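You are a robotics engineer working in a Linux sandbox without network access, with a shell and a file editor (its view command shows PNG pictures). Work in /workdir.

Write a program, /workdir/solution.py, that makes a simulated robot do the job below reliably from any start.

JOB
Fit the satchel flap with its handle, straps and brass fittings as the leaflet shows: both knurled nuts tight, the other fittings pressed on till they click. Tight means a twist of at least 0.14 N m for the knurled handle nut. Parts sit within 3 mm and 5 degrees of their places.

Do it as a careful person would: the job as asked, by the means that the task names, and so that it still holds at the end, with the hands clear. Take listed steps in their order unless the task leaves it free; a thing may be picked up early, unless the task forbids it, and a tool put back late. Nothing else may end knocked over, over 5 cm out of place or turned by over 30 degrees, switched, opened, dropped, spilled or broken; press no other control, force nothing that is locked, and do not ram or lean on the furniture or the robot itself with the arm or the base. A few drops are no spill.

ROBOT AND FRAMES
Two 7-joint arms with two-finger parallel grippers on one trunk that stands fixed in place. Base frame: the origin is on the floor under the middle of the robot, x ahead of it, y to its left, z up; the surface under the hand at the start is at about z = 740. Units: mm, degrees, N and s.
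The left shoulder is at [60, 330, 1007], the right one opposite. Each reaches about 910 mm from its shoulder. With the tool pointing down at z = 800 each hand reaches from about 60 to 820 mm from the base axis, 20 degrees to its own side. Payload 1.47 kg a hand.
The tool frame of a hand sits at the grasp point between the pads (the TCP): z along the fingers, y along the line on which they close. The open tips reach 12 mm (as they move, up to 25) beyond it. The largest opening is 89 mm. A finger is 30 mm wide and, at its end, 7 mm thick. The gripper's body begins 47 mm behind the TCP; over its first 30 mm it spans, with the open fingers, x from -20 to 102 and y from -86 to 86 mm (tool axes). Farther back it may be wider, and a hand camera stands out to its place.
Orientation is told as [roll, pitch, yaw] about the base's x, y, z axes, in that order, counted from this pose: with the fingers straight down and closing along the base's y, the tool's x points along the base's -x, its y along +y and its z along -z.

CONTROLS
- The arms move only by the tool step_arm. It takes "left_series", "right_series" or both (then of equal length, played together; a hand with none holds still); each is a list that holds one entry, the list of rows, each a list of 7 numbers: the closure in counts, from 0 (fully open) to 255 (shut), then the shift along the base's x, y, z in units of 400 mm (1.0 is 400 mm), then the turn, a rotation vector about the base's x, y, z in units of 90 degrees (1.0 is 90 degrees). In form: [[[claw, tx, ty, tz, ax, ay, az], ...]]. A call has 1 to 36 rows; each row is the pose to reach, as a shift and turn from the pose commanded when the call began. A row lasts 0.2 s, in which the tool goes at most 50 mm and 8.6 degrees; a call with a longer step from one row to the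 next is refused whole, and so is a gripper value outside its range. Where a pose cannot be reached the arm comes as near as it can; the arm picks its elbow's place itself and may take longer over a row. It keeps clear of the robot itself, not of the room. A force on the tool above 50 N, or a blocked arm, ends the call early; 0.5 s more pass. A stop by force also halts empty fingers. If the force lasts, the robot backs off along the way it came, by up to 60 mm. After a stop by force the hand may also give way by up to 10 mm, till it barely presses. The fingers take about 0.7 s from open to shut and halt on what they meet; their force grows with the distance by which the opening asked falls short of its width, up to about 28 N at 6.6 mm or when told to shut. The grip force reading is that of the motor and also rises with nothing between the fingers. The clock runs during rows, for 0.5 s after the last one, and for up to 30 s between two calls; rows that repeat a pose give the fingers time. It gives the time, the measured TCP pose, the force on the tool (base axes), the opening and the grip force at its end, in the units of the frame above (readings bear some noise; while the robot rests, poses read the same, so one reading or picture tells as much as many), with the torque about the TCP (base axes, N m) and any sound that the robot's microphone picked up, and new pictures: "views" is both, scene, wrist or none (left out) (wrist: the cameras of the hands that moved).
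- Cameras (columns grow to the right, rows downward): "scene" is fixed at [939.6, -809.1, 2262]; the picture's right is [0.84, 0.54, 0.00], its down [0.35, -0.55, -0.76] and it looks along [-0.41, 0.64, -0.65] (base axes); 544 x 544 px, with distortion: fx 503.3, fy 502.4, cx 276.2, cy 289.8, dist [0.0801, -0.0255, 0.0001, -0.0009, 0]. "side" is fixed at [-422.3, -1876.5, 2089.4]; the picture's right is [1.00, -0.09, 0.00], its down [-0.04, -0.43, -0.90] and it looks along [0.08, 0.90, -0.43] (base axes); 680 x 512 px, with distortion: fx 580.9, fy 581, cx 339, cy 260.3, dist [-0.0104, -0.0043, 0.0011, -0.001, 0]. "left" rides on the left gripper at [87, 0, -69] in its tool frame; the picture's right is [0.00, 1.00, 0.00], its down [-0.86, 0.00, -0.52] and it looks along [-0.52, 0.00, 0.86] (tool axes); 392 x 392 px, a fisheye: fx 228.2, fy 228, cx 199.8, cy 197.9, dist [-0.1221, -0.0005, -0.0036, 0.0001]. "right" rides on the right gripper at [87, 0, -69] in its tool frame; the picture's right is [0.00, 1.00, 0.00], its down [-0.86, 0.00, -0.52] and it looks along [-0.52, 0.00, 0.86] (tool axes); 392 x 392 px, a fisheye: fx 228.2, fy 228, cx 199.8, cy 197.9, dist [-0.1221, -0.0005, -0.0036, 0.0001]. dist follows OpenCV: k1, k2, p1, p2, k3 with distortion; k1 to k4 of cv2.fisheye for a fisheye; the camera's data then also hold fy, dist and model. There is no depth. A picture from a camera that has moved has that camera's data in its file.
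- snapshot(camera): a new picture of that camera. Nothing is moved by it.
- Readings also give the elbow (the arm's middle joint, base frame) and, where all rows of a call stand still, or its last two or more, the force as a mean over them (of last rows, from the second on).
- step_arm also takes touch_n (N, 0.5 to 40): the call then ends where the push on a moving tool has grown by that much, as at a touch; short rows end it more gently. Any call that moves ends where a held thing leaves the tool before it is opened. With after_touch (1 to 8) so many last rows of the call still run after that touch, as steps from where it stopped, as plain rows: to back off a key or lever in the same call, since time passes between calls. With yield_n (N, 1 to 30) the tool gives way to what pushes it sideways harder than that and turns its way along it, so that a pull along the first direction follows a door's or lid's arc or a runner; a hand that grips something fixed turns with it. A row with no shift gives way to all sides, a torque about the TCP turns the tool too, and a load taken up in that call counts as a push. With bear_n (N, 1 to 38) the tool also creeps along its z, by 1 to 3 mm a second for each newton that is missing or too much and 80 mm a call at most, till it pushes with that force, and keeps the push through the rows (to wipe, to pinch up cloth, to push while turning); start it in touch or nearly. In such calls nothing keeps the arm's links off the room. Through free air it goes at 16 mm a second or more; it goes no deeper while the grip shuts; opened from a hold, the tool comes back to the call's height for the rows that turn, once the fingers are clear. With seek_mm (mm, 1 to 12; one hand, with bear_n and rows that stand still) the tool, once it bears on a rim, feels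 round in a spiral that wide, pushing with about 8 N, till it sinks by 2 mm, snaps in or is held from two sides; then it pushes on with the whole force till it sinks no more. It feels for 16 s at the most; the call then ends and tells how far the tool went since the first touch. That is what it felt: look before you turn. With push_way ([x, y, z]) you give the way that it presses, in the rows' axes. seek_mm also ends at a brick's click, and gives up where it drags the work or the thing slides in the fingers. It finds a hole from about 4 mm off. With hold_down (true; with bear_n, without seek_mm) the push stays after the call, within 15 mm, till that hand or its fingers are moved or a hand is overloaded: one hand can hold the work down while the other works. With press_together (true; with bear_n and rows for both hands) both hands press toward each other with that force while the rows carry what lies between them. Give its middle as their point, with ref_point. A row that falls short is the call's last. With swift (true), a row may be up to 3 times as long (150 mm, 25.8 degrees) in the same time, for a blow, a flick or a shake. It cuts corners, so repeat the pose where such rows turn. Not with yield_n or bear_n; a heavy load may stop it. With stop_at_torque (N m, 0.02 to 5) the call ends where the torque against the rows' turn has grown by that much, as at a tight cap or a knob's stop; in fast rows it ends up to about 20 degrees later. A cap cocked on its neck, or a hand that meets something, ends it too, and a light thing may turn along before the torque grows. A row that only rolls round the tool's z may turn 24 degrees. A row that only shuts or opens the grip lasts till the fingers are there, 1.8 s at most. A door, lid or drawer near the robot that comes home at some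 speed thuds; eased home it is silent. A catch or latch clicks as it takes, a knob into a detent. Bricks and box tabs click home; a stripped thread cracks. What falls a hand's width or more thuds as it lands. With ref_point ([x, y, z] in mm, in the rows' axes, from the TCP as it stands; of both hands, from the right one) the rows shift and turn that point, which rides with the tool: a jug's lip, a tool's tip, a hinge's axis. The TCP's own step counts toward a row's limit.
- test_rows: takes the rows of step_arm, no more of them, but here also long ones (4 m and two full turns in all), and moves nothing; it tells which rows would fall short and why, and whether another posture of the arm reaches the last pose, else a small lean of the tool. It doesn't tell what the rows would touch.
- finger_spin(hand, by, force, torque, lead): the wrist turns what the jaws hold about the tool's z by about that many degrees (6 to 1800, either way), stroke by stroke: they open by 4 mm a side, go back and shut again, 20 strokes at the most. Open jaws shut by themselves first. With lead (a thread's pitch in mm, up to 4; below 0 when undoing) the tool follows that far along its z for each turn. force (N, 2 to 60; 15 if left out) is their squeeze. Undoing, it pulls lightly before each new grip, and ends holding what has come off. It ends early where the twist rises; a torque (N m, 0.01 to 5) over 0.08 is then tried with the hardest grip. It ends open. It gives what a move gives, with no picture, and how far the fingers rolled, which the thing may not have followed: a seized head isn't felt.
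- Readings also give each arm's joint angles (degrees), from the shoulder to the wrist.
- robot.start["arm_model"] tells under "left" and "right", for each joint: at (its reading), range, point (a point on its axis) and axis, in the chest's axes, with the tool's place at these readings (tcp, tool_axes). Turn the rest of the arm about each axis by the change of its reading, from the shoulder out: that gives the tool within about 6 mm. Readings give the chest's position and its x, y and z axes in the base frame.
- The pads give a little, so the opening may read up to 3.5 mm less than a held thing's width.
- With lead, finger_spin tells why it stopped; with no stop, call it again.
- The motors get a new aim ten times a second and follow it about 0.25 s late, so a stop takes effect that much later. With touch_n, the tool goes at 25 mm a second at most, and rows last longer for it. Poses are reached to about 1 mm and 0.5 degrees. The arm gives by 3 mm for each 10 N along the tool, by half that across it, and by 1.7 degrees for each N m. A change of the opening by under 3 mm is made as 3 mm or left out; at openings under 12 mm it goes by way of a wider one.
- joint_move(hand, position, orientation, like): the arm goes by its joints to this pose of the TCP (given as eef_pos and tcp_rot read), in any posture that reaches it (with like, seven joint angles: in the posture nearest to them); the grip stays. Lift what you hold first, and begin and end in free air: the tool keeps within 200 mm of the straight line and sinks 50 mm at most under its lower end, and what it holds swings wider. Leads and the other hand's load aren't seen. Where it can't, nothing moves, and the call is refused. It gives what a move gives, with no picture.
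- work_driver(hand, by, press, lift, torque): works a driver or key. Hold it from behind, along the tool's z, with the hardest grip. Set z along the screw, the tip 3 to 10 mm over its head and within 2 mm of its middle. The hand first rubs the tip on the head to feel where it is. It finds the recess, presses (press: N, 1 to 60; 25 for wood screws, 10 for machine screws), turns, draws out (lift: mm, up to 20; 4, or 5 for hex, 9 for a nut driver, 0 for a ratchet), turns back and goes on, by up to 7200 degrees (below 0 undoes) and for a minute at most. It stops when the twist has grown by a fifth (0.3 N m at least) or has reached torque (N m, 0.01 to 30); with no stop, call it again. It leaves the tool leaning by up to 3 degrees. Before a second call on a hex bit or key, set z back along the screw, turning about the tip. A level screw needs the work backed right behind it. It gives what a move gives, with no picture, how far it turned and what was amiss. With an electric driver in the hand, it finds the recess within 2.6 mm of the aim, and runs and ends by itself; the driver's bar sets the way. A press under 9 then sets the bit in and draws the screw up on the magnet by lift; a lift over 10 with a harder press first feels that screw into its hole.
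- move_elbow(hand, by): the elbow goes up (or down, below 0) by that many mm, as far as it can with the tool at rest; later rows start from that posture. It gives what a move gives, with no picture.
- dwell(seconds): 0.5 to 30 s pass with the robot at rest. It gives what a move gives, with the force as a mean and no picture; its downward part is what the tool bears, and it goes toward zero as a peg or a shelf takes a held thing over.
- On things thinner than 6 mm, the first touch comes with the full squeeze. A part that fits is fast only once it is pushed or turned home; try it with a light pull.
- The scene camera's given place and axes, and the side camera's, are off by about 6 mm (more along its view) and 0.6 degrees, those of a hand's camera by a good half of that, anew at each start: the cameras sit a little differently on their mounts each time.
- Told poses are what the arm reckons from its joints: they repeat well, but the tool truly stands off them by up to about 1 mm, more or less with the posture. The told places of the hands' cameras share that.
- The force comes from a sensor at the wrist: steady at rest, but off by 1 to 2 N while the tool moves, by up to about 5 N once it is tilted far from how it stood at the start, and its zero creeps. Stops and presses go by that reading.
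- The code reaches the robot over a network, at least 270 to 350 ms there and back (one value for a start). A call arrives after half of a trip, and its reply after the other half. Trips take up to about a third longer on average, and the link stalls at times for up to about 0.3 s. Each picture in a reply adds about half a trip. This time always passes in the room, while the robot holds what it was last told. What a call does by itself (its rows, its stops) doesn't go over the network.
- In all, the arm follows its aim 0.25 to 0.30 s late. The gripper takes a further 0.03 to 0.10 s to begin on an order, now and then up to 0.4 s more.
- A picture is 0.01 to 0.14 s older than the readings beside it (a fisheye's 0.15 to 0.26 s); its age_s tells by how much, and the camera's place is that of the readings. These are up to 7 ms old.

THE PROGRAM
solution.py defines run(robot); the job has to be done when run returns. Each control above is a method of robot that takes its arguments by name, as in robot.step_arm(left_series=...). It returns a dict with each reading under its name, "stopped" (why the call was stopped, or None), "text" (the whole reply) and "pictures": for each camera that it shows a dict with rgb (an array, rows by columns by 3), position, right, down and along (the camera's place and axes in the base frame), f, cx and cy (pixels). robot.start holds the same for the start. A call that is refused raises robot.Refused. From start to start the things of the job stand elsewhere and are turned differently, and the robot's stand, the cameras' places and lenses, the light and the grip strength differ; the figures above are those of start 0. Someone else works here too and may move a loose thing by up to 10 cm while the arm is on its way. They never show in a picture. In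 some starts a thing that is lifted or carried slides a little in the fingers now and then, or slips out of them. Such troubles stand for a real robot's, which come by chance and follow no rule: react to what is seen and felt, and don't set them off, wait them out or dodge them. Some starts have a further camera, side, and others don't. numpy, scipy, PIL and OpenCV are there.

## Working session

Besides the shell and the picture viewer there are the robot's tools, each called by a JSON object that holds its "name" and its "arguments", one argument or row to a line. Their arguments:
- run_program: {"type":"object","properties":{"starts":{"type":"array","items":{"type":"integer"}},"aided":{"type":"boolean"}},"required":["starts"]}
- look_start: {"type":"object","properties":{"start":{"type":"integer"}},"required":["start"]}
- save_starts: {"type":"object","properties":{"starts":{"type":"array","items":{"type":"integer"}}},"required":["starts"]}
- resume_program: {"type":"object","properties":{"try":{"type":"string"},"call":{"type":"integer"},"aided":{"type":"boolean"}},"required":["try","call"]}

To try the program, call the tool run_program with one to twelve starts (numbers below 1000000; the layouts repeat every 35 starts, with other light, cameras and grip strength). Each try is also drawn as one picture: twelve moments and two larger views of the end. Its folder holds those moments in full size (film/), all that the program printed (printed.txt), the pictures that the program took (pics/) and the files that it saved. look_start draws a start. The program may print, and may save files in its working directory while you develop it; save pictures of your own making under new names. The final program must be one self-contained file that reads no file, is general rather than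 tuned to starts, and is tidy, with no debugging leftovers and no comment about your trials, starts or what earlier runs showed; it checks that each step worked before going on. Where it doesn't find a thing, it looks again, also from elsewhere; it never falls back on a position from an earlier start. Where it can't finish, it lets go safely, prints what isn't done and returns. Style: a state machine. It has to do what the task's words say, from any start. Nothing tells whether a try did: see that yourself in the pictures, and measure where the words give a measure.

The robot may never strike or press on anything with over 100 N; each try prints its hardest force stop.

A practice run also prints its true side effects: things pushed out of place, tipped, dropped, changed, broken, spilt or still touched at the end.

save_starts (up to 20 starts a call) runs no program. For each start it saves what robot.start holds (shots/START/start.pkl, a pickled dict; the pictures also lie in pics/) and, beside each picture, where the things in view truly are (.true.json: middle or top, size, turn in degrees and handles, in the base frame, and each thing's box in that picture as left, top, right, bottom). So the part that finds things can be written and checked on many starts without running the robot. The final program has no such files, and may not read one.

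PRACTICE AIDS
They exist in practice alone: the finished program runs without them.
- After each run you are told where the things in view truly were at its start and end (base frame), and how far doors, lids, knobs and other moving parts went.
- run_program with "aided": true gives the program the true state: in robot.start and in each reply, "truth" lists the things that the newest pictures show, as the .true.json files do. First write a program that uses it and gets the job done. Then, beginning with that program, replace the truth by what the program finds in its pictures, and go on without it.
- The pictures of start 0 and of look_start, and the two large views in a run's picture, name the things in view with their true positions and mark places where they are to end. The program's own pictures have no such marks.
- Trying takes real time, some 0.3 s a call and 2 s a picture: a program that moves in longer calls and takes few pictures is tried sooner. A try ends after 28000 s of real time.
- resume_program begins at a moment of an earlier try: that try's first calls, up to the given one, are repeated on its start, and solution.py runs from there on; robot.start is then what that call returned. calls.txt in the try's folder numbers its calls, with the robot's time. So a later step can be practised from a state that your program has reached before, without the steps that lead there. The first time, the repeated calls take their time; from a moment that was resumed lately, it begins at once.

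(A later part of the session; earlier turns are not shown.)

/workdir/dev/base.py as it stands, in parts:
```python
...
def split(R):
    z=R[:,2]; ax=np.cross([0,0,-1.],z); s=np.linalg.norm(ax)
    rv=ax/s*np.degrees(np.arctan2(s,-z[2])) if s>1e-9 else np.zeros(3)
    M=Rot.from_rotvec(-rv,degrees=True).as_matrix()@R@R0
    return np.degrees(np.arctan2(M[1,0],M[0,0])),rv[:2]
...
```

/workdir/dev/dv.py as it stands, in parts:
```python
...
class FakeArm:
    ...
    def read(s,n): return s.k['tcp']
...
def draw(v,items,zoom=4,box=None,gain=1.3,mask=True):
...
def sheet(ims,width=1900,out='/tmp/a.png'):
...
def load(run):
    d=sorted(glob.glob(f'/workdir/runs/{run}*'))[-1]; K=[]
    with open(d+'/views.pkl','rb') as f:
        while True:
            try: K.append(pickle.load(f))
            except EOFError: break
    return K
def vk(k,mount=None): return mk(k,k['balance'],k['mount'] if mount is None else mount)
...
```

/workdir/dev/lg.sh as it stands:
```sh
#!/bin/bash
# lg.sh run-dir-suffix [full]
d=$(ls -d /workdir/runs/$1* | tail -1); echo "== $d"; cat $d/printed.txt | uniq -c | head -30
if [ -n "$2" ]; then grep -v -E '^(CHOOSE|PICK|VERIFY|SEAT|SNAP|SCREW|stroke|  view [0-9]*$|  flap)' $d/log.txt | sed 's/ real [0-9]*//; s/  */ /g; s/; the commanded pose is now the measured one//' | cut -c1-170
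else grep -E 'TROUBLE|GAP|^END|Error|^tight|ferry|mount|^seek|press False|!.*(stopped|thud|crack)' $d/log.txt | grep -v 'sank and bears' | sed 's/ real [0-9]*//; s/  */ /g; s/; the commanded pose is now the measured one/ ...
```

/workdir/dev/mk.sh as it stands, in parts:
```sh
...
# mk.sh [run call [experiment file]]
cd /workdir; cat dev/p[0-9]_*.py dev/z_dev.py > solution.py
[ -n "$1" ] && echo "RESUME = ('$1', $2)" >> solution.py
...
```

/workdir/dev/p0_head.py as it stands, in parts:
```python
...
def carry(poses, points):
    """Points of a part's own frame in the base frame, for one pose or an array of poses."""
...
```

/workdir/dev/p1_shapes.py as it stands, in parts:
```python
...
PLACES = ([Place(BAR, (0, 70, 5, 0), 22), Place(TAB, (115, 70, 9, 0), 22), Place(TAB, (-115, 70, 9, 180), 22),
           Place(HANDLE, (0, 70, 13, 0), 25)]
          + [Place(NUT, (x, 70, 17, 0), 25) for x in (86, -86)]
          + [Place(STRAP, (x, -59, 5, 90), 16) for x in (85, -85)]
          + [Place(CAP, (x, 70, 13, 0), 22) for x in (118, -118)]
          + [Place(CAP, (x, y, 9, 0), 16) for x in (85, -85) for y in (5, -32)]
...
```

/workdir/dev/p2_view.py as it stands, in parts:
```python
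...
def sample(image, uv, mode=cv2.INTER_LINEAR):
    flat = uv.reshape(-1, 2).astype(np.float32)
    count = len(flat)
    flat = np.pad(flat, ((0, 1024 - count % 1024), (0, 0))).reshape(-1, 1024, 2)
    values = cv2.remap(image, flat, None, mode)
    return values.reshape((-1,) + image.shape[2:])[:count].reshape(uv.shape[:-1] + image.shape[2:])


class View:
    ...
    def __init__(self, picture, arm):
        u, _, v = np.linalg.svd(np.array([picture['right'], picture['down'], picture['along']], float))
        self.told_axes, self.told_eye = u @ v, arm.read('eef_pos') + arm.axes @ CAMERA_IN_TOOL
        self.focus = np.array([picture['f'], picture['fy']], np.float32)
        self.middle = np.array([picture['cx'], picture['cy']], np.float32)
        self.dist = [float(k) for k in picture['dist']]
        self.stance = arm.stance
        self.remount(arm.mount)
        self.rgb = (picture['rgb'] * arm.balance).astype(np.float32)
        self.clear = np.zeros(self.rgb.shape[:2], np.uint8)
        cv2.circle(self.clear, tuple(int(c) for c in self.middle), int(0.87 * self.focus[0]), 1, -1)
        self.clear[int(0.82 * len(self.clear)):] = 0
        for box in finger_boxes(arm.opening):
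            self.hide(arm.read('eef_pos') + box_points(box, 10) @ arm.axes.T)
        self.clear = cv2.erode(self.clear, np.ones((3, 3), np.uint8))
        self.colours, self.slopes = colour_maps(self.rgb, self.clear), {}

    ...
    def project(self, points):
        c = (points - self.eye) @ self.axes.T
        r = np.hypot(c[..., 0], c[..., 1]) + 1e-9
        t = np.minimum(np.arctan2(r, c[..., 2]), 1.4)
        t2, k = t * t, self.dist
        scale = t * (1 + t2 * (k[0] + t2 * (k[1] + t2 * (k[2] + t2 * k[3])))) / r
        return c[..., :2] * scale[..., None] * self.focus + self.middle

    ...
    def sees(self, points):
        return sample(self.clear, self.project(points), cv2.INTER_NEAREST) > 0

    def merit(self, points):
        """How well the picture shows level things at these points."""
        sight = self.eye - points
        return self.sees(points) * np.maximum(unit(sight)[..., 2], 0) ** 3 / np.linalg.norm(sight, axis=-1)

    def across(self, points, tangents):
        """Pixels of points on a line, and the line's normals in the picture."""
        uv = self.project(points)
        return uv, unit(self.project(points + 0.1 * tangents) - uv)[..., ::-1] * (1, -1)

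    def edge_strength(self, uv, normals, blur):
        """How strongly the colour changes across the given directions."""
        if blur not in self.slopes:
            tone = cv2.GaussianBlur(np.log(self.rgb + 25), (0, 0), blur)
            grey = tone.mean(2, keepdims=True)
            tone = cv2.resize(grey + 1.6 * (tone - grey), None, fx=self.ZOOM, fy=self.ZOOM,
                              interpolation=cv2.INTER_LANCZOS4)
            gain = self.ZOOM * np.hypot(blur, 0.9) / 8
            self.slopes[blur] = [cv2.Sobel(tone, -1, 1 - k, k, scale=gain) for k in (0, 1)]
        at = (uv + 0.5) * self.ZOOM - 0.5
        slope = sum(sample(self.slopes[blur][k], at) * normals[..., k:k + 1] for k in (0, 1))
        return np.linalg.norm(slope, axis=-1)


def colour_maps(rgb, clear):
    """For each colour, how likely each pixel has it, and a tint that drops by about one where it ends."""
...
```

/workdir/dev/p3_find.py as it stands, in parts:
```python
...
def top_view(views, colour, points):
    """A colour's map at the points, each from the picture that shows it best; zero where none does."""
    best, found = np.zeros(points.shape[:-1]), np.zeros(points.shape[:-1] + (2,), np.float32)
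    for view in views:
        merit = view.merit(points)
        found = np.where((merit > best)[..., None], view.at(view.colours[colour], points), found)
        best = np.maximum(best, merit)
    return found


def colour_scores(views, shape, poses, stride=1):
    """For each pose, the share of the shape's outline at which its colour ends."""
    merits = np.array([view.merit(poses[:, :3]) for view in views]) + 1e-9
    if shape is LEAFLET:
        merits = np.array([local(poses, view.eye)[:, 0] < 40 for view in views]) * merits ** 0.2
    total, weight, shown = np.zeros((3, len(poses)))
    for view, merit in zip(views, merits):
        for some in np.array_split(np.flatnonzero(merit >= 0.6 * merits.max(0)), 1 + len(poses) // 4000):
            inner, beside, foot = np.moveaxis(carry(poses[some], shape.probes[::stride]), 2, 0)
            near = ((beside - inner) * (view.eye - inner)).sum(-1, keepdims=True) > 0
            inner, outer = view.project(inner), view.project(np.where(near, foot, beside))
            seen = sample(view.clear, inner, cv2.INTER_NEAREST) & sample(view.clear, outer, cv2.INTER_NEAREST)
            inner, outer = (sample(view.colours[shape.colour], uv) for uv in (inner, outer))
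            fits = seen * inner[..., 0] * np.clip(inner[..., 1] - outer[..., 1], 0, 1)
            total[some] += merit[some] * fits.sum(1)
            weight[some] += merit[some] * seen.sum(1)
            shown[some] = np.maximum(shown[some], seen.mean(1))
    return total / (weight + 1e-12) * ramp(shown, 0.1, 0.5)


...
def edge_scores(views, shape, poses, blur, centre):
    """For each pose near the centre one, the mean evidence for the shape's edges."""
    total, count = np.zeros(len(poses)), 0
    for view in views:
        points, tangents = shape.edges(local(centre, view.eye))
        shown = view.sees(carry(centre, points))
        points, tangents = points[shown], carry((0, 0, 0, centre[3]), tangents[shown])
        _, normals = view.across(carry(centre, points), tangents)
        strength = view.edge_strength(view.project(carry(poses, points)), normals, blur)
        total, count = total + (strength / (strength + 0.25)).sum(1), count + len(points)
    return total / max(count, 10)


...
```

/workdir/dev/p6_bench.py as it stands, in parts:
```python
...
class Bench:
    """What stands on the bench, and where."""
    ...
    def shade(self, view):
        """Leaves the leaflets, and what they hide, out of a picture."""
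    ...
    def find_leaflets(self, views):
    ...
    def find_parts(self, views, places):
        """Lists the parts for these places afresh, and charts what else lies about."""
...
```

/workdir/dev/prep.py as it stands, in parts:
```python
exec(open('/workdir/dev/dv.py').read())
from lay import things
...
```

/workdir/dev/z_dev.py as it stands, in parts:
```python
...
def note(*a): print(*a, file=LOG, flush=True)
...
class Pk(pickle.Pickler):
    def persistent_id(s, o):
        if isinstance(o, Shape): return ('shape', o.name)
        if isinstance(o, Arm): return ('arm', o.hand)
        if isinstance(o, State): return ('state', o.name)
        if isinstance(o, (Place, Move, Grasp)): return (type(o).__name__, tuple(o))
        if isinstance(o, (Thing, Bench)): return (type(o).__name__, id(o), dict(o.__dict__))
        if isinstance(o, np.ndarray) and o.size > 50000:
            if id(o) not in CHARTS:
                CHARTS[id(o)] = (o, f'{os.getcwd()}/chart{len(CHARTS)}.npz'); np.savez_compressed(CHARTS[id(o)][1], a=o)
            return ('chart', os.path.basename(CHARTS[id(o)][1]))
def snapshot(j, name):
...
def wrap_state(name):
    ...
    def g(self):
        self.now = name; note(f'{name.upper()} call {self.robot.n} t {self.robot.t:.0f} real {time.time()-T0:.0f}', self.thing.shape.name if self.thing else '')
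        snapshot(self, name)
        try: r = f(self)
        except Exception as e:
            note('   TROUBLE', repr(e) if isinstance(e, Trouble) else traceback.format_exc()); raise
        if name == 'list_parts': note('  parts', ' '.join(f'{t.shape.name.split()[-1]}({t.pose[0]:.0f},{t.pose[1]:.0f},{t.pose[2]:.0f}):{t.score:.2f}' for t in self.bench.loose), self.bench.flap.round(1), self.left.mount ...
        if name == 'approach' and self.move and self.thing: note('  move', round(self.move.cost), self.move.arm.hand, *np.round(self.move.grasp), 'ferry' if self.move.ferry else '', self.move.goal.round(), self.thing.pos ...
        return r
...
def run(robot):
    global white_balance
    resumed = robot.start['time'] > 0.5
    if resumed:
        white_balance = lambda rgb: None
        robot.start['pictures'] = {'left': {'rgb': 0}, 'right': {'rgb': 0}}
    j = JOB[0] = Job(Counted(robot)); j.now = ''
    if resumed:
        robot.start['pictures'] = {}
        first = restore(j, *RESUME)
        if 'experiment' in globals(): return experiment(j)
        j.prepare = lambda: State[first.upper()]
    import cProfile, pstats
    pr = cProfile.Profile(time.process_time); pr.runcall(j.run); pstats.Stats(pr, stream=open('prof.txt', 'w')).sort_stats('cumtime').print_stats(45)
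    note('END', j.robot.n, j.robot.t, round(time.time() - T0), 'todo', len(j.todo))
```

```bash
cd /workdir; cat dev/p8_job.py
```

```text
# ---------------------------------------------------------------- the job

class State(enum.Enum):
    PREPARE = enum.auto()
    SURVEY = enum.auto()
    CALIBRATE = enum.auto()
    LIST_PARTS = enum.auto()
    DRAW_FLAP = enum.auto()
    CHOOSE = enum.auto()
    SEARCH = enum.auto()
    APPROACH = enum.auto()
    PICK = enum.auto()
    SET_DOWN = enum.auto()
    ALIGN = enum.auto()
    SEAT = enum.auto()
    SCREW = enum.auto()
    SNAP = enum.auto()
    VERIFY = enum.auto()
    RECOVER = enum.auto()
    FINISH = enum.auto()
    END = enum.auto()


class Job:
    """The state machine: each state is a method that returns the next state."""
    HUB = np.array([540.0, 200.0, 1030.0, -15.0, 0.0])
    PARKED = np.array([330.0, -640.0, 1060.0, -49.0, 0.0])
    ASIDE = np.array([520.0, 400.0, 1030.0, 9.0, 0.0])
    PATIENCE = 11       # setbacks allowed for one step
    NUT_REACH = 704.0   # greatest distance from the shoulder at which a nut can be turned
    NUT_TORQUE = 0.2    # N m; well above the 0.14 that is asked

    def __init__(self, robot):
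        self.robot = robot
        self.left, self.right = Arm(robot, 'left'), Arm(robot, 'right')
        self.arm, self.bench, self.views = self.left, None, []
        self.todo, self.setbacks = list(PLACES), 0
        self.thing, self.move, self.stroke = None, None, None
        self.hold = None        # the held part's pose, counted from the tool
        self.seated = False     # whether the part has gone onto its posts
        self.fast = False       # whether it has clicked or got tight
        self.flap_moved = False

    def run(self):
        state = State.PREPARE
        while state is not State.END:
            try:
                state = getattr(self, state.name.lower())()
            except (Trouble, self.robot.Refused) as trouble:
                print(f'{state.name.lower()}: {trouble}')
                self.setbacks += 1
                state = State.END if state is State.FINISH else State.RECOVER
        for place in self.todo:
            print(f'not done: {place.shape.name}')

    # ---- steps that several states share

    @property
    def place(self):
        return self.todo[0]

    @property
    def target(self):
        return self.bench.pose_of(self.place)

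    def planner(self):
        return Planner(self.bench, self.thing, self.setbacks)

    def travel(self, goal, **options):
        self.arm.go(self.planner().route(self.arm, goal, self.hold) if self.bench else goal, **options)

    def look(self, stance):
        self.travel(stance, rest=2, views='wrist')
        return self.bench.shade(self.arm.view()) if self.bench else self.arm.view()

    def overhead(self, point, z=1040.0):
        """A stance from which the camera looks down on a point. It keeps the wrist well ahead of the shoulder,
        the more so at the robot's flank, so that the elbow stays tucked in."""
        arm, point = self.arm, np.r_[point[:2], TABLE]
        way, distance = arm.outward(point), apart(point, arm.shoulder)
        wrist = max(np.interp(-arm.side * way, (-30, 0, 20), (430, 510, 550)), distance - 157)
        pitch = np.interp(distance - wrist, (-138, 157), (0, 30))
        radius = wrist + 247 * np.sin(np.radians(pitch))
        return arm.within_reach(np.r_[(arm.shoulder + radius * heading(way))[:2], z, way, pitch], 5)

    def use(self, arm):
        """Puts the other arm out of the way, and mends the posture of this one."""
        if arm is not self.arm:
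            self.travel(self.ASIDE if self.arm is self.left else self.PARKED)
            self.arm = arm
        if arm is self.left and arm.leaning:
            self.travel(self.HUB)
            arm.straighten(self.HUB)

    def find_flap(self):
        """The flap's rough pose, from pictures taken with an empty hand, clear of the tallest things."""
        self.use(self.left)
        self.left.ask_opening(89)
        points, found = [(560, 270), (680, 300), (480, 100), (640, 500)], []
        if self.bench:
            points.insert(0, self.bench.flap)
            self.travel(self.overhead(self.bench.flap))
        for point in points:
            self.left.go(self.overhead(point), rest=2, views='wrist')
            views = [self.left.view()]
            found += [judge(views, FLAP, pose) for pose in spot(views, FLAP, (200, -200), (1000, 700), TABLE, 3)]
            score, flap = max(found, key=lambda match: match[0], default=(0, None))
            if score > FLAP.sure + 0.1:
                break
        if score < FLAP.sure:
            raise Trouble('the flap is not to be seen')
        self.flap_moved = False
        return flap

    def watch_flap(self, stance):
        """Takes the flap's exact pose from a close picture, and returns the picture."""
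        view = self.look(stance)
        flap, _, agreeing = fit_stitches([view], self.bench.flap, (2, 2, 0.3, 0.5))
        note('  flap', flap.round(1), agreeing)
        self.flap_moved = agreeing < 18
        if self.flap_moved:
            raise Trouble('the flap is not where it was')
        self.bench.flap = np.r_[flap[:2], TABLE, flap[3]]
        return view

    def close_on(self, shape, stance, leeway=2.5):
        """Feels down to a stance and shuts the fingers on a part."""
        arm = self.arm
        if arm.follow([raised(stance, 24), stance], step=5, touch_n=4):
            if arm.stance[2] > stance[2] + leeway:
                raise Trouble(f'the fingers met something above the {shape.name}')
            arm.go(raised(arm.stance, 1.2))
        arm.grip(0)
        note('  grip', arm.opening, (arm.stance - arm.unwound(stance)).round(1))
        if abs(arm.opening - shape.width) > min(leeway, 4):
            raise Trouble(f'the fingers did not close on the {shape.name}')

    def stance_holding(self, pose):
        """The stance that brings the held part to a pose."""
        facing = pose[3] - self.hold[3]
        return np.r_[pose[:3] - carry((0, 0, 0, facing), self.hold[:3]), facing, self.move.grasp.pitch]

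    def held_pose(self):
        return compose(self.arm.stance[:4], self.hold)

    def release(self, gap=8):
        self.thing.pose, self.hold = self.held_pose(), None
        self.arm.grip(self.thing.shape.width + gap)

    # ---- getting to know the bench

    def prepare(self):
        self.right.straighten(self.PARKED)
        self.left.straighten(self.HUB)
        return State.SURVEY

    def survey(self):
        self.thing = None
        flap = self.find_flap()
        self.bench = self.bench or Bench(flap)
        self.bench.flap, self.views = flap, [self.left.view()]
        elsewhere = 45 * heading(130 * self.setbacks)[:2] * (self.setbacks > 0)
        for offset in ((30, 300), (-130, 170), (50, 30), (50, -230), (50, -460), (-170, -460), (-170, -220)):
            self.left.go(self.overhead(flap[:2] + offset + elsewhere), rest=2, views='wrist')
            self.views.append(self.left.view())
        self.bench.find_leaflets(self.views)
        if not self.bench.leaflets:
            raise Trouble('the leaflet is not to be seen')
        return State.CALIBRATE

    def calibrate(self):
        """Finds how the camera sits on its mount, from the flap's stitches. The left one sees them from
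        four sides and so gives the flap's pose too; the right one goes by that pose."""
        arm, flap = self.arm, self.bench.flap
        way = arm.outward(flap)
        if arm is self.left:
            stances = [np.r_[flap[:2] - 25 * heading(way)[:2], z, way + swing, pitch]
                       for swing, z, pitch in ((0, 900, 25), (-110, 835, 0), (0, 835, 0), (110, 835, 0))]
        else:
            stances = [np.r_[flap[:2] - 25 * heading(way)[:2], 880, way, 45]]
        views = [self.look(arm.within_reach(stance, 5)) for stance in stances]
        doubt = (8, 8, 0.5, 2) if arm is self.left else (0.3, 0.3, 0.2, 0.1)
        flap, mount, agreeing = fit_stitches(views, flap, doubt, arm.mount, (10, 6, 3, 2))
        note('  mount', mount.round(2), flap.round(1), agreeing)
        if agreeing < 50 * len(views):
            raise Trouble("the flap's stitches do not show")
        self.bench.flap, arm.mount = np.r_[flap[:2], TABLE, flap[3]], mount
        return State.LIST_PARTS if arm is self.left else State.APPROACH

    def list_parts(self):
        for view in self.views:
            view.remount(self.left.mount)
        self.bench.find_leaflets(self.views)
        self.bench.find_parts([self.bench.shade(view) for view in self.views], self.todo)
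        return State.CHOOSE

    def beyond_reach(self):
        """By how much the flap lies too far off for the nuts that are still to be turned."""
        return max([apart(self.bench.pose_of(place), self.left.shoulder) - self.NUT_REACH
                    for place in self.todo if place.shape is NUT], default=0)

    def draw_flap(self):
        """Draws the flap nearer by the two pins in its middle."""
        arm, bench = self.left, self.bench
        self.use(arm)
        grasp = min(map(Grasp, FLAP.sides), key=lambda grasp: arm.winding(holding(FLAP, bench.flap, grasp)))
        arm.ask_opening(open_for(FLAP))
        self.watch_flap(drawn_back(holding(FLAP, bench.flap, grasp), 60))
        self.close_on(FLAP, holding(FLAP, bench.flap, grasp))
        bench.flap = bench.flap - (1.1 * self.beyond_reach() + 4, 0, 0, 0)
        arm.go(np.r_[holding(FLAP, bench.flap, grasp)[:2], arm.stance[2:]], step=5)
        arm.grip(open_for(FLAP))
        self.watch_flap(drawn_back(arm.stance, 60))
        return State.CHOOSE

    # ---- fetching a part

    def choose(self):
        self.thing, self.seated, self.fast = None, False, False
        if not self.todo:
            return State.FINISH
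        if self.beyond_reach() > 2:
            return State.DRAW_FLAP
        things = [thing for thing in self.bench.loose if thing.shape is self.place.shape]
        if not things:
            raise Trouble(f'no {self.place.shape.name} is to be seen')
        self.thing = min(things, key=lambda thing: (not thing.stray, apart(thing.pose, self.left.shoulder)))
        return State.APPROACH

    def search(self):
        """Looks from higher up, and from either side, for a part that is not where it was."""
        self.use(self.left)
        self.left.ask_opening(89)
        for offset in ((0, 0), (-40, -110), (40, 110)):
            if self.bench.recognise(self.look(self.overhead(self.thing.pose[:2] + offset, 930)), self.thing):
                return State.APPROACH
        return State.SURVEY

    def approach(self):
        """Plans how to take the part, and looks at it from just above that grasp."""
        thing, arms = self.thing, (self.left, self.right)
        for _ in range(4):
            planner, before = self.planner(), thing.pose
            direct = planner.direct(self.left, self.target)
            self.move = direct if direct and not planner.perched else planner.ferry(arms, self.target) or direct
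            if not self.move:
                raise Trouble(f'the {thing.shape.name} is out of reach')
            self.use(self.move.arm)
            if not self.arm.mount.any():
                return State.CALIBRATE
            self.arm.ask_opening(open_for(thing.shape))
            if not self.bench.recognise(self.look(drawn_back(planner.taking(self.move.grasp), 60)), thing):
                raise Trouble(f'the {thing.shape.name} is not where it was')
            if np.abs(thing.pose - before).max() < (4 if planner.perched else 9):
                return State.PICK
        raise Trouble(f'the {thing.shape.name} does not stay where it is seen')

    def pick(self):
        thing, grasp = self.thing, self.move.grasp
        self.close_on(thing.shape, self.planner().taking(grasp), 25 if thing.stray and self.move.ferry else 2.5)
        pose = np.r_[thing.pose[:2], TABLE if thing.stray else thing.pose[2], thing.pose[3]]
        self.hold = relative(self.arm.stance, pose) * (1, 0, 1, 0) - (0, 0, 0, grasp.side)
        return State.SET_DOWN if self.move.ferry else State.ALIGN

    def set_down(self):
        arm, thing = self.arm, self.thing
        stance = self.stance_holding(self.move.goal)
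        self.travel(stance)
        arm.follow([raised(stance, 4), raised(stance, -30 if thing.stray else -2)], step=3, touch_n=3.5)
        note('  down', (arm.stance - arm.unwound(stance)).round(1), arm.read('ft_force'))
        if arm.stance[2] > stance[2] + 4:
            self.bench.mat[apart(self.bench.points, self.move.goal) < 30] = False
            raise Trouble(f'something lies where the {thing.shape.name} was to be left')
        self.release(12)
        thing.pose[2], thing.stray = self.move.goal[2], False
        arm.go(arm.within_reach(drawn_back(raised(arm.stance, 15), 15)), step=10)
        return State.SURVEY if self.flap_moved else State.APPROACH

    # ---- fitting a part

    def goal(self):
        """The part's place, turned as the plan has it."""
        target, period = self.target, self.thing.shape.period
        return np.r_[target[:3], target[3] + np.round((self.move.goal[3] - target[3]) / period) * period
                     if period else self.move.goal[3]]

    def gap(self):
        """How far the held part is above its place."""
        return self.held_pose()[2] - self.target[2]

    def align(self):
        """Carries the part over its place, and sees where the flap is and how the part sits in the fingers."""
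        arm, shape = self.arm, self.thing.shape
        if shape is NUT:
            self.stroke = self.planner().stroke(arm, self.target)
            self.move.goal[3] = self.stroke[0] + self.hold[3]
        view = self.watch_flap(self.stance_holding(self.goal()))
        seen, score = fit_edges([view], shape, self.held_pose(), (5, 1, 0, 1))
        slide = relative(arm.stance, seen) - self.hold
        note('held', shape.name, np.r_[slide[:3], wrap(slide[3])].round(2), round(score, 2))
        if abs(slide[0]) > 4.5 or score < 0.3:
            raise Trouble(f'the {shape.name} has slid in the fingers')
        self.hold = self.hold + np.r_[slide[:3], wrap(slide[3])]
        return State.SEAT

    def seat(self):
        """Lowers the part onto its posts; where it perches on their tips, feels for them."""
        arm, shape, stance = self.arm, self.thing.shape, self.stance_holding(self.goal())
        tips = self.place.posts - self.place.pose[2]
        perched = tips - (4 if shape in LEATHER else 0.5 if shape is NUT else 2)
        clicks = arm.clicks
        arm.go(np.r_[stance[:2], arm.stance[2], stance[3:]])
        arm.follow([raised(stance, tips + 4), raised(stance, -1.5)], step=2.5, touch_n=5 if shape in LEATHER else 3)
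        note('lower', (arm.stance - arm.unwound(stance)).round(1), arm.read('ft_force'))
        if self.gap() > perched:
            arm.feel_for_hole()
            note('seek', (arm.stance - arm.unwound(stance)).round(1), arm.read('ft_force'))
        self.fast = arm.clicks > clicks
        self.seated = self.fast or self.gap() < perched
        if not self.seated:
            raise Trouble(f'the {shape.name} does not go on its posts')
        if shape in LEATHER:
            self.release()
        return State.VERIFY if shape in LEATHER else State.SCREW if shape is NUT else State.SNAP

    def screw(self):
        """Runs the nut down, stroke by stroke, and tightens it slowly once it binds."""
        arm, (high, low), pose = self.arm, self.stroke, self.held_pose()
        arm.follow(list(map(self.stance_holding, turned(pose, np.linspace(0, low - high, 24)))), stop_at_torque=0.14)
        lowest = np.r_[pose[:2], holding(NUT, self.target, Grasp(0))[2], high, 0]
        turns, binds, self.hold = 0.0, False, np.r_[0, 0, self.hold[2:]]
        while not self.fast:
            turns += max(high - arm.stance[3], 30) / 360
            note('stroke', round(turns, 2), arm.read('ft_force'), arm.read('wrist_torque'), arm.stance.round(1), bool(binds))
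            if turns > 11:
                raise Trouble('the nut does not get tight')
            arm.grip(NUT.width + 8)
            arm.roll(high - arm.stance[3], 23)
            arm.go(raised(lowest, max(7 - 1.1 * turns, 0)))
            arm.grip(0)
            if abs(arm.opening - NUT.width) > 2.5:
                raise Trouble('the nut has come off its post')
            if binds:
                self.fast = 'torque' in (arm.roll(max(low - high, -105), 3, stop_at_torque=self.NUT_TORQUE) or '')
                note('tight', self.fast, arm.read('wrist_torque'), round(high - arm.stance[3]))
            binds = not binds and arm.roll(low - high, 20, stop_at_torque=0.08)
        self.release()
        return State.VERIFY

    def snap(self):
        """Presses with rising force till the part clicks, and eases off before letting go."""
        arm, load, clicks = self.arm, 0, self.arm.clicks
        for force in (14, 22, 30) if self.setbacks else (7, 14, 21):
            if not self.fast:
                arm.bear(force, load)
                load, self.fast = force, arm.clicks > clicks
        arm.bear(1, load)
        note('press', self.fast, round(self.gap(), 1))
        self.release()
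        self.fast |= arm.clicks > clicks
        if not self.fast:
            raise Trouble(f'the {self.thing.shape.name} did not click')
        return State.VERIFY

    def verify(self):
        """Looks whether the part sits at its place. One that does but is not yet fast is taken hold of again."""
        arm, thing, shape = self.arm, self.thing, self.thing.shape
        arm.go(raised(arm.stance, 25), step=8)
        arm.ask_opening(open_for(shape) + 10)
        view = self.watch_flap(drawn_back(holding(shape, self.goal(), self.move.grasp), 60))
        seen, score = fit_edges([view], shape, self.goal(), (5, 5, 0, 5))
        note('verify', shape.name, relative(self.goal(), seen).round(1), round(score, 2))
        if not self.fast and (score < 0.3 or np.abs(relative(self.goal(), seen)).max() > 2.8):
            self.seated = False
            raise Trouble(f'the {shape.name} does not sit at its place')
        if not self.fast and shape not in LEATHER:
            arm.ask_opening(shape.width + 8)
            self.close_on(shape, raised(holding(shape, self.goal(), self.move.grasp), 1.5), 4)
            self.hold = relative(arm.stance, self.goal()) * (1, 0, 1, 0) - (0, 0, 0, self.move.grasp.side)
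            return State.SCREW if shape is NUT else State.SNAP
        self.bench.loose.remove(thing)
        self.bench.fitted.append(self.todo.pop(0))
        self.setbacks = 0
        return State.CHOOSE

    # ---- setbacks, and the end

    def recover(self):
        """Gets the hand clear, and decides how to go on."""
        arm, thing = self.arm, self.thing
        if self.setbacks > self.PATIENCE + 2 * (self.hold is not None):
            return State.FINISH
        if self.hold is None:
            arm.grip(min(arm.opening + 8, 89))
        elif self.seated:
            self.release()
        else:
            arm.grip(0)
            if abs(arm.opening - thing.shape.width) > 4:
                self.release()
        arm.follow(arm.within_reach(raised(arm.stance, 25)), step=8)
        if thing is None:
            return State.SURVEY
        if self.seated:
            if self.flap_moved:
                self.bench.flap = self.find_flap()
            return State.VERIFY
        thing.stray = True
        if self.hold is not None:
            goal = self.planner().free_spot(arm, self.move.grasp, self.left, self.target)
            self.move = self.move._replace(goal=thing.pose if goal is None else goal, ferry=True)
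            return State.SET_DOWN
        if self.setbacks % 4 and not self.flap_moved:
            return State.SEARCH
        self.bench.suspects.append(thing.pose)
        return State.SURVEY

    def finish(self):
        """Lets go of what is still held, low over what lies under it, and takes the hand away."""
        if self.hold is not None:
            self.arm.follow(raised(self.arm.stance, TABLE - self.held_pose()[2]), step=4, touch_n=3.5)
            self.release()
        if self.arm.opening < 60:
            self.arm.grip(self.arm.opening + 8)
        self.travel(self.HUB if self.arm is self.left else self.PARKED)
        return State.END


def run(robot):
    Job(robot).run()
```

```bash
cd /workdir; cp -r dev dev_bak2; python3 - <<'E'
import re
p='dev/p2_view.py'; s=open(p).read()
s=s.replace('''    flat = uv.reshape(-1, 2).astype(np.float32)
    count = len(flat)
    flat = np.pad(flat, ((0, 1024 - count % 1024), (0, 0))).reshape(-1, 1024, 2)
    values = cv2.remap(image, flat, None, mode)
''','''    count = uv.size // 2
    flat = np.zeros((count // 256 + 1, 256, 2), np.float32)
    flat.reshape(-1, 2)[:count] = uv.reshape(-1, 2)
    values = cv2.remap(image, flat, None, mode)
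''')
s=s.replace("self.colours, self.slopes = colour_maps(self.rgb, self.clear), {}","self.colours = colour_maps(self.rgb, self.clear)")
a=s.index("        if blur not in self.slopes:"); b=s.index("        return np.linalg.norm(slope, axis=-1)")
s=s[:a]+'''        left, top = np.clip(uv.min((0, 1)).astype(int) - 9, 0, None)
        right, bottom = uv.max((0, 1)).astype(int) + 10
        tone = cv2.GaussianBlur(np.log(self.rgb[top:bottom, left:right] + 25), (0, 0), blur)
        grey = tone.mean(2, keepdims=True)
        tone = cv2.resize(grey + 1.6 * (tone - grey), None, fx=self.ZOOM, fy=self.ZOOM, interpolation=cv2.INTER_LANCZOS4)
        at, gain = (uv - (left, top) + 0.5) * self.ZOOM - 0.5, self.ZOOM * np.hypot(blur, 0.9) / 8
        slope = sum(sample(cv2.Sobel(tone, -1, 1 - k, k, scale=gain), at) * normals[..., k:k + 1] for k in (0, 1))
'''+s[b:]
open(p,'w').write(s)
p='dev/p3_find.py'; s=open(p).read()
a=s.index("    best, found = np.zeros(points.shape[:-1])"); b=s.index("def colour_scores")
s=s[:a]+'''    merits = [view.merit(points[::4, ::4]) for view in views]
    best = np.argmax([cv2.erode(merit, np.ones((3, 3), np.uint8)) + 0.01 * merit for merit in merits], 0)
    best = best.repeat(4, 0).repeat(4, 1)[:points.shape[0], :points.shape[1]]
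    found = np.zeros(best.shape + (2,), np.float32)
    for k, view in enumerate(views):
        some = points[best == k]
        found[best == k] = view.at(view.colours[colour], some) * view.sees(some)[:, None]
    return found


'''+s[b:]
s=s.replace('''        _, normals = view.across(carry(centre, points), tangents)
        strength = view.edge_strength(view.project(carry(poses, points)), normals, blur)
        total, count = total + (strength / (strength + 0.25)).sum(1), count + len(points)
''','''        if shown.any():
            _, normals = view.across(carry(centre, points), tangents)
            strength = view.edge_strength(view.project(carry(poses, points)), normals, blur)
            total, count = total + (strength / (strength + 0.25)).sum(1), count + len(points)
''')
open(p,'w').write(s)
p='dev/z_dev.py'; s=open(p).read()
s=s.replace('''    import cProfile, pstats
    pr = cProfile.Profile(time.process_time); pr.runcall(j.run); pstats.Stats(pr, stream=open('prof.txt', 'w')).sort_stats('cumtime').print_stats(45)
    note('END', j.robot.n, j.robot.t, round(time.time() - T0), 'todo', len(j.todo))''','''    import resource
    j.run()
    note('END', j.robot.n, j.robot.t, round(time.time() - T0), 'todo', len(j.todo), 'cpu', round(time.process_time()), 'MB', resource.getrusage(0).ru_maxrss // 1024)''')
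s=s.replace('''            if id(o) not in CHARTS:
                CHARTS[id(o)] = (o, f'{os.getcwd()}/chart{len(CHARTS)}.npz'); np.savez_compressed(CHARTS[id(o)][1], a=o)
            return ('chart', os.path.basename(CHARTS[id(o)][1]))''','''            key = zlib.adler32(np.ascontiguousarray(o))
            if key not in CHARTS:
                CHARTS[key] = f'chart{len(CHARTS)}.npz'; np.savez_compressed(CHARTS[key], a=o)
            return ('chart', CHARTS[key])''')
open(p,'w').write(s)
E
cat dev/prep.py
cat > /tmp/t1.py <<'E'
exec(open('/workdir/dev/dv.py').read())
import resource
def bench_of(run):
    K=load(run); m=[k for k in K if k['state'] in ('approach','draw_flap')][0]; n=K.index(m) if False else [i for i,k in enumerate(K) if k is m][0]
    V=[vk(k,m['mount']) for k in K[:n] if k['state']=='survey'][-8:]
    b=Bench(m['flap']); b.find_leaflets(V); V=[b.shade(v) for v in V]
    return V,b
for run in ['029_start2','029_start7','029_start9','029_start18']:
    V,b=bench_of(run); t=time.process_time(); b.find_parts(V,PLACES); print(run,round(time.process_time()-t,1),resource.getrusage(0).ru_maxrss//1024)
    print(' '.join(f'{t.shape.name.split()[-1]}({t.pose[0]:.0f},{t.pose[1]:.0f},{t.pose[2]:.0f}):{t.score:.2f}' for t in b.loose))
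    print([l for l in open(f'/workdir/runs/{run}/log.txt') if l.startswith('  parts')][0][8:400])
E
python3 /tmp/t1.py
```

```text
exec(open('/workdir/dev/dv.py').read())
from lay import things
def prep(s):
    V=survey(f'017_start{s}')
    F=spot(V[:1],FLAP,(200,-200),(1000,700),TABLE,3); sc,fp=judge(V[:1],FLAP,F[0])
    fp,m,n=fit_stitches(V[-4:],fp,(8,8,1,2),np.zeros(6),(10,6,3,2))
    for v in V: v.remount(m)
    return V,fp
if __name__=='__main__':
  ims=[]
  for s in (1,7,9,10,11):
    V,fp=prep(s)
    P=grid(fp[:2]+(-340,-700),fp[:2]+(360,480),1.3,748.)
    best=np.zeros(P.shape[:2]); im=np.zeros(P.shape[:2]+(3,))
    for v in V[:9]:
        m=v.merit(P); im=np.where((m>best)[...,None],v.at(v.rgb,P),im); best=np.maximum(best,m)
    ims.append(np.clip(im[::-1,::-1]*1.3,0,255).astype(np.uint8))
  sheet(ims)
029_start2 41.4 445
bar(552,439,754):0.36 handle(407,181,740):0.46 strap(551,559,754):0.47 strap(552,500,754):0.45 tab(542,-77,754):0.48 tab(571,-25,754):0.45 frame(396,-41,740):0.63 lock(458,-129,740):0.59 keeper(582,-156,740):0.59 keeper(693,-40,740):0.57 nut(659,-149,740):0.59 nut(621,-207,740):0.58 cap(343,113,740):0.52 cap(344,-108,740):0.52 cap(760,-20,740):0.51 cap(800,-193,740):0.48 cap(422,370,740):0.47 cap(495,-213,740):0.46
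bar(552,439,754):0.36 handle(407,181,740):0.46 strap(551,559,754):0.47 strap(552,500,754):0.45 tab(542,-77,754):0.48 tab(571,-24,754):0.45 frame(396,-41,740):0.63 lock(458,-129,740):0.59 keeper(582,-156,740):0.59 keeper(693,-40,740):0.57 nut(659,-149,740):0.59 nut(621,-207,740):0.58 cap(343,113,740):0.52 cap(760,-20,740):0.52 cap(344,-108,740):0.52 cap(800,-193,740):0.48 cap(422,370,740):0
029_start7 38.1 504
bar(547,469,754):0.25 handle(446,262,740):0.42 strap(548,529,754):0.44 strap(548,590,754):0.43 tab(830,106,754):0.41 tab(833,46,754):0.39 frame(677,-54,740):0.57 lock(455,-52,740):0.55 keeper(652,42,740):0.51 keeper(858,-37,740):0.38 nut(682,-129,740):0.55 nut(726,140,740):0.53 cap(621,-241,740):0.48 cap(424,-122,740):0.42 cap(705,59,740):0.41 cap(434,85,740):0.41 cap(642,87,740):0.41 cap(396,221,740):0.40
bar(548,469,754):0.25 handle(446,262,740):0.42 strap(548,529,754):0.44 strap(548,589,754):0.43 tab(830,106,754):0.41 tab(833,45,754):0.39 frame(677,-54,740):0.57 lock(455,-52,740):0.55 keeper(652,42,740):0.51 keeper(858,-37,740):0.38 nut(682,-129,740):0.55 nut(726,140,740):0.53 cap(621,-241,740):0.48 cap(424,-122,740):0.42 cap(705,59,740):0.41 cap(434,85,740):0.41 cap(642,87,740):0.41 cap(
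029_start9 38.1 504
bar(481,449,754):0.26 handle(229,273,740):0.33 strap(482,509,754):0.39 strap(482,569,754):0.38 tab(400,-28,754):0.37 tab(421,-84,754):0.37 frame(310,-228,740):0.54 lock(470,-147,740):0.54 keeper(299,-109,740):0.52 keeper(267,100,740):0.46 nut(437,38,740):0.53 nut(263,48,740):0.47 cap(535,-53,740):0.47 cap(230,-134,740):0.46 cap(357,-143,740):0.45 cap(481,-243,740):0.45 cap(214,42,740):0.45 cap(401,-233,740):0.44
bar(481,449,754):0.26 handle(229,273,740):0.33 strap(482,509,754):0.39 strap(482,569,754):0.38 tab(400,-28,754):0.37 tab(421,-84,754):0.37 frame(310,-228,740):0.54 lock(470,-147,740):0.54 keeper(299,-109,740):0.52 keeper(267,100,740):0.46 nut(437,38,740):0.53 nut(263,48,740):0.47 cap(535,-53,740):0.47 cap(230,-134,740):0.46 cap(357,-143,740):0.45 cap(481,-243,740):0.45 cap(214,42,740):0.45
029_start18 37.7 504
bar(615,445,754):0.31 handle(471,7,740):0.40 strap(629,504,754):0.48 strap(643,562,754):0.42 tab(721,29,754):0.49 tab(693,-24,754):0.46 frame(584,-44,740):0.60 lock(597,-241,740):0.45 keeper(524,109,740):0.53 keeper(885,-65,740):0.37 nut(399,-52,740):0.53 nut(520,-177,740):0.47 cap(426,-170,740):0.46 cap(559,-134,740):0.44 cap(506,-123,740):0.44 cap(623,-182,740):0.44 cap(749,-89,740):0.43 cap(765,-121,740):0.42
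bar(615,445,754):0.31 handle(471,7,740):0.40 strap(629,504,754):0.48 strap(642,563,754):0.46 tab(721,29,754):0.49 tab(693,-24,754):0.46 frame(584,-44,740):0.60 lock(597,-241,740):0.45 keeper(524,109,740):0.53 keeper(885,-65,740):0.37 nut(399,-52,740):0.53 nut(520,-177,740):0.47 cap(426,-170,740):0.46 cap(559,-134,740):0.45 cap(506,-123,740):0.44 cap(623,-182,740):0.43 cap(749,-89,740):0.43
```

```bash
cd /workdir; sed -i 's/1 + len(poses) \/\/ 4000/1 + len(poses) \/\/ 1000/' dev/p3_find.py; dev/lg.sh 029_start18 f | head -90
```

```text
== /workdir/runs/029_start18
      1 pick: the part slipped out of the fingers
      1 align: the part slipped out of the fingers
      1 pick: the fingers did not close on the ring tab
     10 choose: no ring tab is to be seen
      1 not done: ring tab
      1 not done: rolled handle
      2 not done: knurled handle nut
      2 not done: pointed strap
      6 not done: rivet cap
      2 not done: strap keeper
      1 not done: name card frame
      1 not done: oval turn lock
PREPARE call 0 t 0 
SURVEY call 2 t 8 
CALIBRATE call 10 t 28 
 mount [-0.93 1.81 -1.26 -0.25 0.32 -0.61] [662. 231.9 740.1 270.5] 669
LIST_PARTS call 14 t 52 
 parts bar(615,445,754):0.31 handle(471,7,740):0.40 strap(629,504,754):0.48 strap(642,563,754):0.46 tab(721,29,754):0.49 tab(693,-24,754):0.46 frame(584,-44,740):0.60 loc
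APPROACH call 14 t 52 handle bar
 view 13 true [ 0.1 -0.7] z 754.0 754.0 yaw -12.0 168.3 tilt 0
 move 1 left 180.0 0.0 0.0 [732. 232. 745. 450.] [615.1 445. 754. 168.2] J [ 3. 28. -16.]
 grip 27.9 [-0.2 -0.3 0.1 0.1 -0.1]
ALIGN call 17 t 63 handle bar
 view 14 true [ 0.1 -0.6] z 772.0 772.3 yaw -90.0 90.6 tilt 0
held handle bar [ 0.4 -0.16 0. 0.04] 0.43
lower [ 0.5 -0.1 -0.1 -0.2 -0. ] [-0.8 0.1 2.3]
 view 15 true [-0.2 0.1] z 745.0 744.9 yaw -90.0 90.2 tilt 0
verify handle bar [ 0.8 -0.2 0. -0.1] 0.44
APPROACH call 23 t 79 ring tab
 view 16 true [-1.5 -1. ] z 754.0 754.0 yaw -29.0 -28.5 tilt 0
 move 6 left 0.0 5.0 0.0 [733. 117. 749. 270.] [691.6 -24.7 754. 331.8] J [33. 53. -7.]
 ! 26 ['stopped in row 1 (left hand): the held thing left the tool']
 TROUBLE Trouble('the part slipped out of the fingers')
RECOVER call 26 t 89 ring tab
SEARCH call 28 t 93 ring tab
 view 17 true [ -5.6 -11.3] z 754.0 754.0 yaw -24.0 -28.2 tilt 0
APPROACH call 29 t 96 ring tab
 view 18 true [-1. -0.6] z 754.0 754.0 yaw -24.0 -24.6 tilt 0
 move 8 left 0 0 -21 ferry [601. 30. 740. 20.] [687.3 -35.4 754. 336.1] J [34. 54. -6.]
 grip 24.0 [ 0.3 0.1 0.2 -0.2 -0. ]
SET_DOWN call 32 t 108 ring tab
 down [ 0.5 0.1 -13.9 -0.1 -0. ] [-0.5 0.2 -0.1]
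APPROACH call 36 t 118 ring tab
 view 19 true [-0.4 -1.1] z 740.0 740.0 yaw 19.0 19.9 tilt 0
 move 5 left 0.0 0.0 0.0 [733. 117. 749. 270.] [601.2 30.5 740. 20.2] J [ 43. 37. -16.]
 grip 24.0 [-0.2 0. 0.3 0.2 0.2]
ALIGN call 39 t 127 ring tab
 view 20 true [-0.5 0.1] z 772.0 771.8 yaw -89.0 -89.5 tilt 0
held ring tab [-1.22 -0.06 0. 0.6 ] 0.53
lower [ 0.9 -0.2 16.2 0.1 -0.1] [-0.3 -0.2 0.5]
 ! 43 ['stopped in row 6 (left hand): it sank and bears again, or is held from two sides']
seek [ 0.9 3.2 -0.1 0.1 -0. ] [-0.4 0.1 -0.1]
 view 21 true [-0. -0.8] z 749.0 748.9 yaw -90.0 -89.4 tilt 0
verify ring tab [-1.3 0.7 0. 0.3] 0.56
APPROACH call 46 t 148 ring tab
 view 22 true [-1.4 -2.1] z 754.0 754.0 yaw -29.0 -27.6 tilt 0
 move 7 left 0.0 5.0 0.0 [730. 348. 749. 451.] [720.3 28. 754. 331.3] J [26. 54. -3.]
 grip 24.0 [ 0.4 -0.6 1.2 0.1 0. ]
ALIGN call 49 t 158 ring tab
 ! 51 ['stopped in row 11 (left hand): the held thing left the tool']
 TROUBLE Trouble('the part slipped out of the fingers')
RECOVER call 51 t 165 ring tab
SEARCH call 54 t 170 ring tab
 view 23 true [6.7 1.1] z 745.0 771.6 yaw 102.0 90.8 tilt 47
APPROACH call 55 t 174 ring tab
 view 24 true [ 0.9 -0.8] z 745.0 747.0 yaw 102.0 103.7 tilt 47
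 move 7 left 180.0 0.0 -13.0 ferry [503. 408. 740. 200.] [734.4 353.8 747. 103.3] J [-4. 50. 3.]
 grip 10.8 [-0.5 0.1 0.6 0.1 0.2]
 TROUBLE Trouble('the fingers did not close on the ring tab')
RECOVER call 58 t 191 ring tab
SEARCH call 60 t 195 ring tab
 view 25 true [ 5.6 -4.8] z 744.0 747.0 yaw 114.0 103.3 tilt 90
 view 26 true [ 5.6 -4.8] z 744.0 747.0 yaw 114.0 103.3 tilt 90
 view 27 true [ 5.6 -4.8] z 744.0 747.0 yaw 114.0 103.3 tilt 90
SURVEY call 63 t 207 ring tab
CALIBRATE call 72 t 234 
 mount [-0.09 1.45 -0.79 -0.2 0.21 -0.31] [662.6 232.6 739.5 270.3] 570
LIST_PARTS call 76 t 258 
 parts handle(471,8,740):0.40 strap(643,563,754):0.46 strap(633,503,754):0.38 frame(584,-44,740):0.60 lock(598,-241,740):0.46 keeper(524,109,740):0.52 keeper(884,-66,740)
 TROUBLE Trouble('no ring tab is to be seen')
RECOVER call 76 t 258 
SURVEY call 78 t 282 
CALIBRATE call 87 t 309 
 mount [-1.19 2.28 -1.71 -0.2 0.37 -0.47] [662. 233.1 740.5 270.4] 595
LIST_PARTS call 91 t 333 
 parts handle(470,8,740):0.41 strap(643,562,754):0.44 strap(632,503,754):0.35 frame(584,-44,740):0.61 lock(596,-241,740):0.48 keeper(523,109,740):0.49 keeper(885,-66,740)
 TROUBLE Trouble('no ring tab is to be seen')
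RECOVER call 91 t 333 
SURVEY call 93 t 359 
```

```bash
cd /workdir; cat > /tmp/t2.py <<'E'
exec(open('/workdir/dev/dv.py').read())
K=load('029_start18'); ims=[]
for i in (23,24,25,26):
    v=vk(K[i]); uv=v.project(np.array([738,351,750.])).astype(int)
    ims.append(draw(v,[],zoom=4,box=(max(uv[0]-58,0),max(uv[1]-58,0),uv[0]+58,uv[1]+58),mask=False))
sheet(ims)
E
python3 /tmp/t2.py; cat runs/029_start18/calls.txt | sed -n 49,60p | cut -c1-200
```

```text
49 157.9 s step_arm
50 161.4 s step_arm
51 165.0 s step_arm
52 166.5 s step_arm
53 167.9 s step_arm
54 169.8 s step_arm
55 174.5 s step_arm
56 180.4 s step_arm
57 185.1 s step_arm
58 191.3 s step_arm
59 192.9 s step_arm
60 194.8 s step_arm
```

View /tmp/a.png

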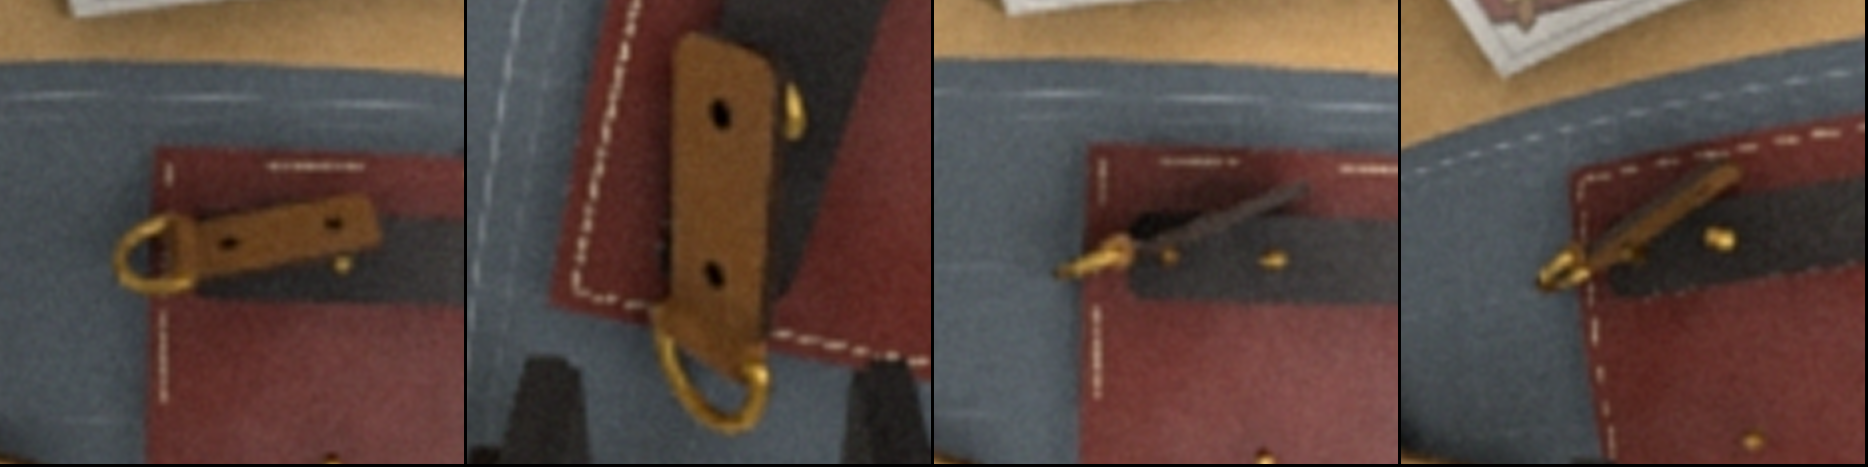

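```bash
cd /workdir; grep -n -B6 -A8 'left the tool' runs/029_start7/log.txt | sed 's/ real [0-9]*//; s/  */ /g; s/; the commanded pose is now the measured one//' | cut -c1-170 | head -70; for d in runs/02[3-9]_*; do echo $d $(grep -c 'left the tool' $d/log.txt) $(grep '^END' $d/log.txt); done
```

```text
147-APPROACH call 160 t 427 knurled handle nut
148- view 32 true [-1. -0.5] z 740.0 740.0 yaw 143.0 0.0 tilt 0
149- move 0 left 345.0 0.0 0.0 [519. 190. 757. 300.] [624.1 -65. 740. 0. ] J [37. 54. -4.]
150-PICK call 164 t 443 knurled handle nut
151- grip 18.8 [-0. 0.4 -0.3 0. 0.1]
152-ALIGN call 166 t 449 knurled handle nut
153: ! 167 ['stopped in row 10 (left hand): the held thing left the tool']
154- TROUBLE Trouble('the part slipped out of the fingers')
155-RECOVER call 167 t 452 knurled handle nut
156-SEARCH call 170 t 457 knurled handle nut
157- view 33 true [ 10.8 -28.8] z 738.0 768.9 yaw -154.0 58.0 tilt 90
158-APPROACH call 171 t 461 knurled handle nut
159- view 34 true [-0.3 0.8] z 738.0 740.0 yaw -154.0 58.0 tilt 90
160- move 1 left 240.0 0.0 0.0 [519. 190. 757. 405.] [ 560.6 86. 740. -302. ] J [ 37. 27. -12.]
161-PICK call 172 t 465 knurled handle nut
runs/023_start5 2 END 276 695.1 696 todo 10
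runs/024_start5 0
runs/025_start5 0
runs/026_start5 0
runs/027_start4 2 END 328 817.2 814 todo 5
runs/027_start5 2 END 43 171.3 134 todo 17
runs/028_start0 0 END 443 1152.2 1352 todo 0
runs/028_start1 0 END 445 1200.5 1364 todo 0
runs/028_start5 2 END 335 915.6 937 todo 12
runs/028_start9 0 END 62 197.7 213 todo 18
runs/029_start11 0
runs/029_start18 2 END 220 981.4 1426 todo 16
runs/029_start2 1 END 437 1191.1 1823 todo 0
runs/029_start5 0
runs/029_start7 1 END 348 1150.1 1606 todo 13
runs/029_start9 0 END 96 247.1 766 todo 15
```

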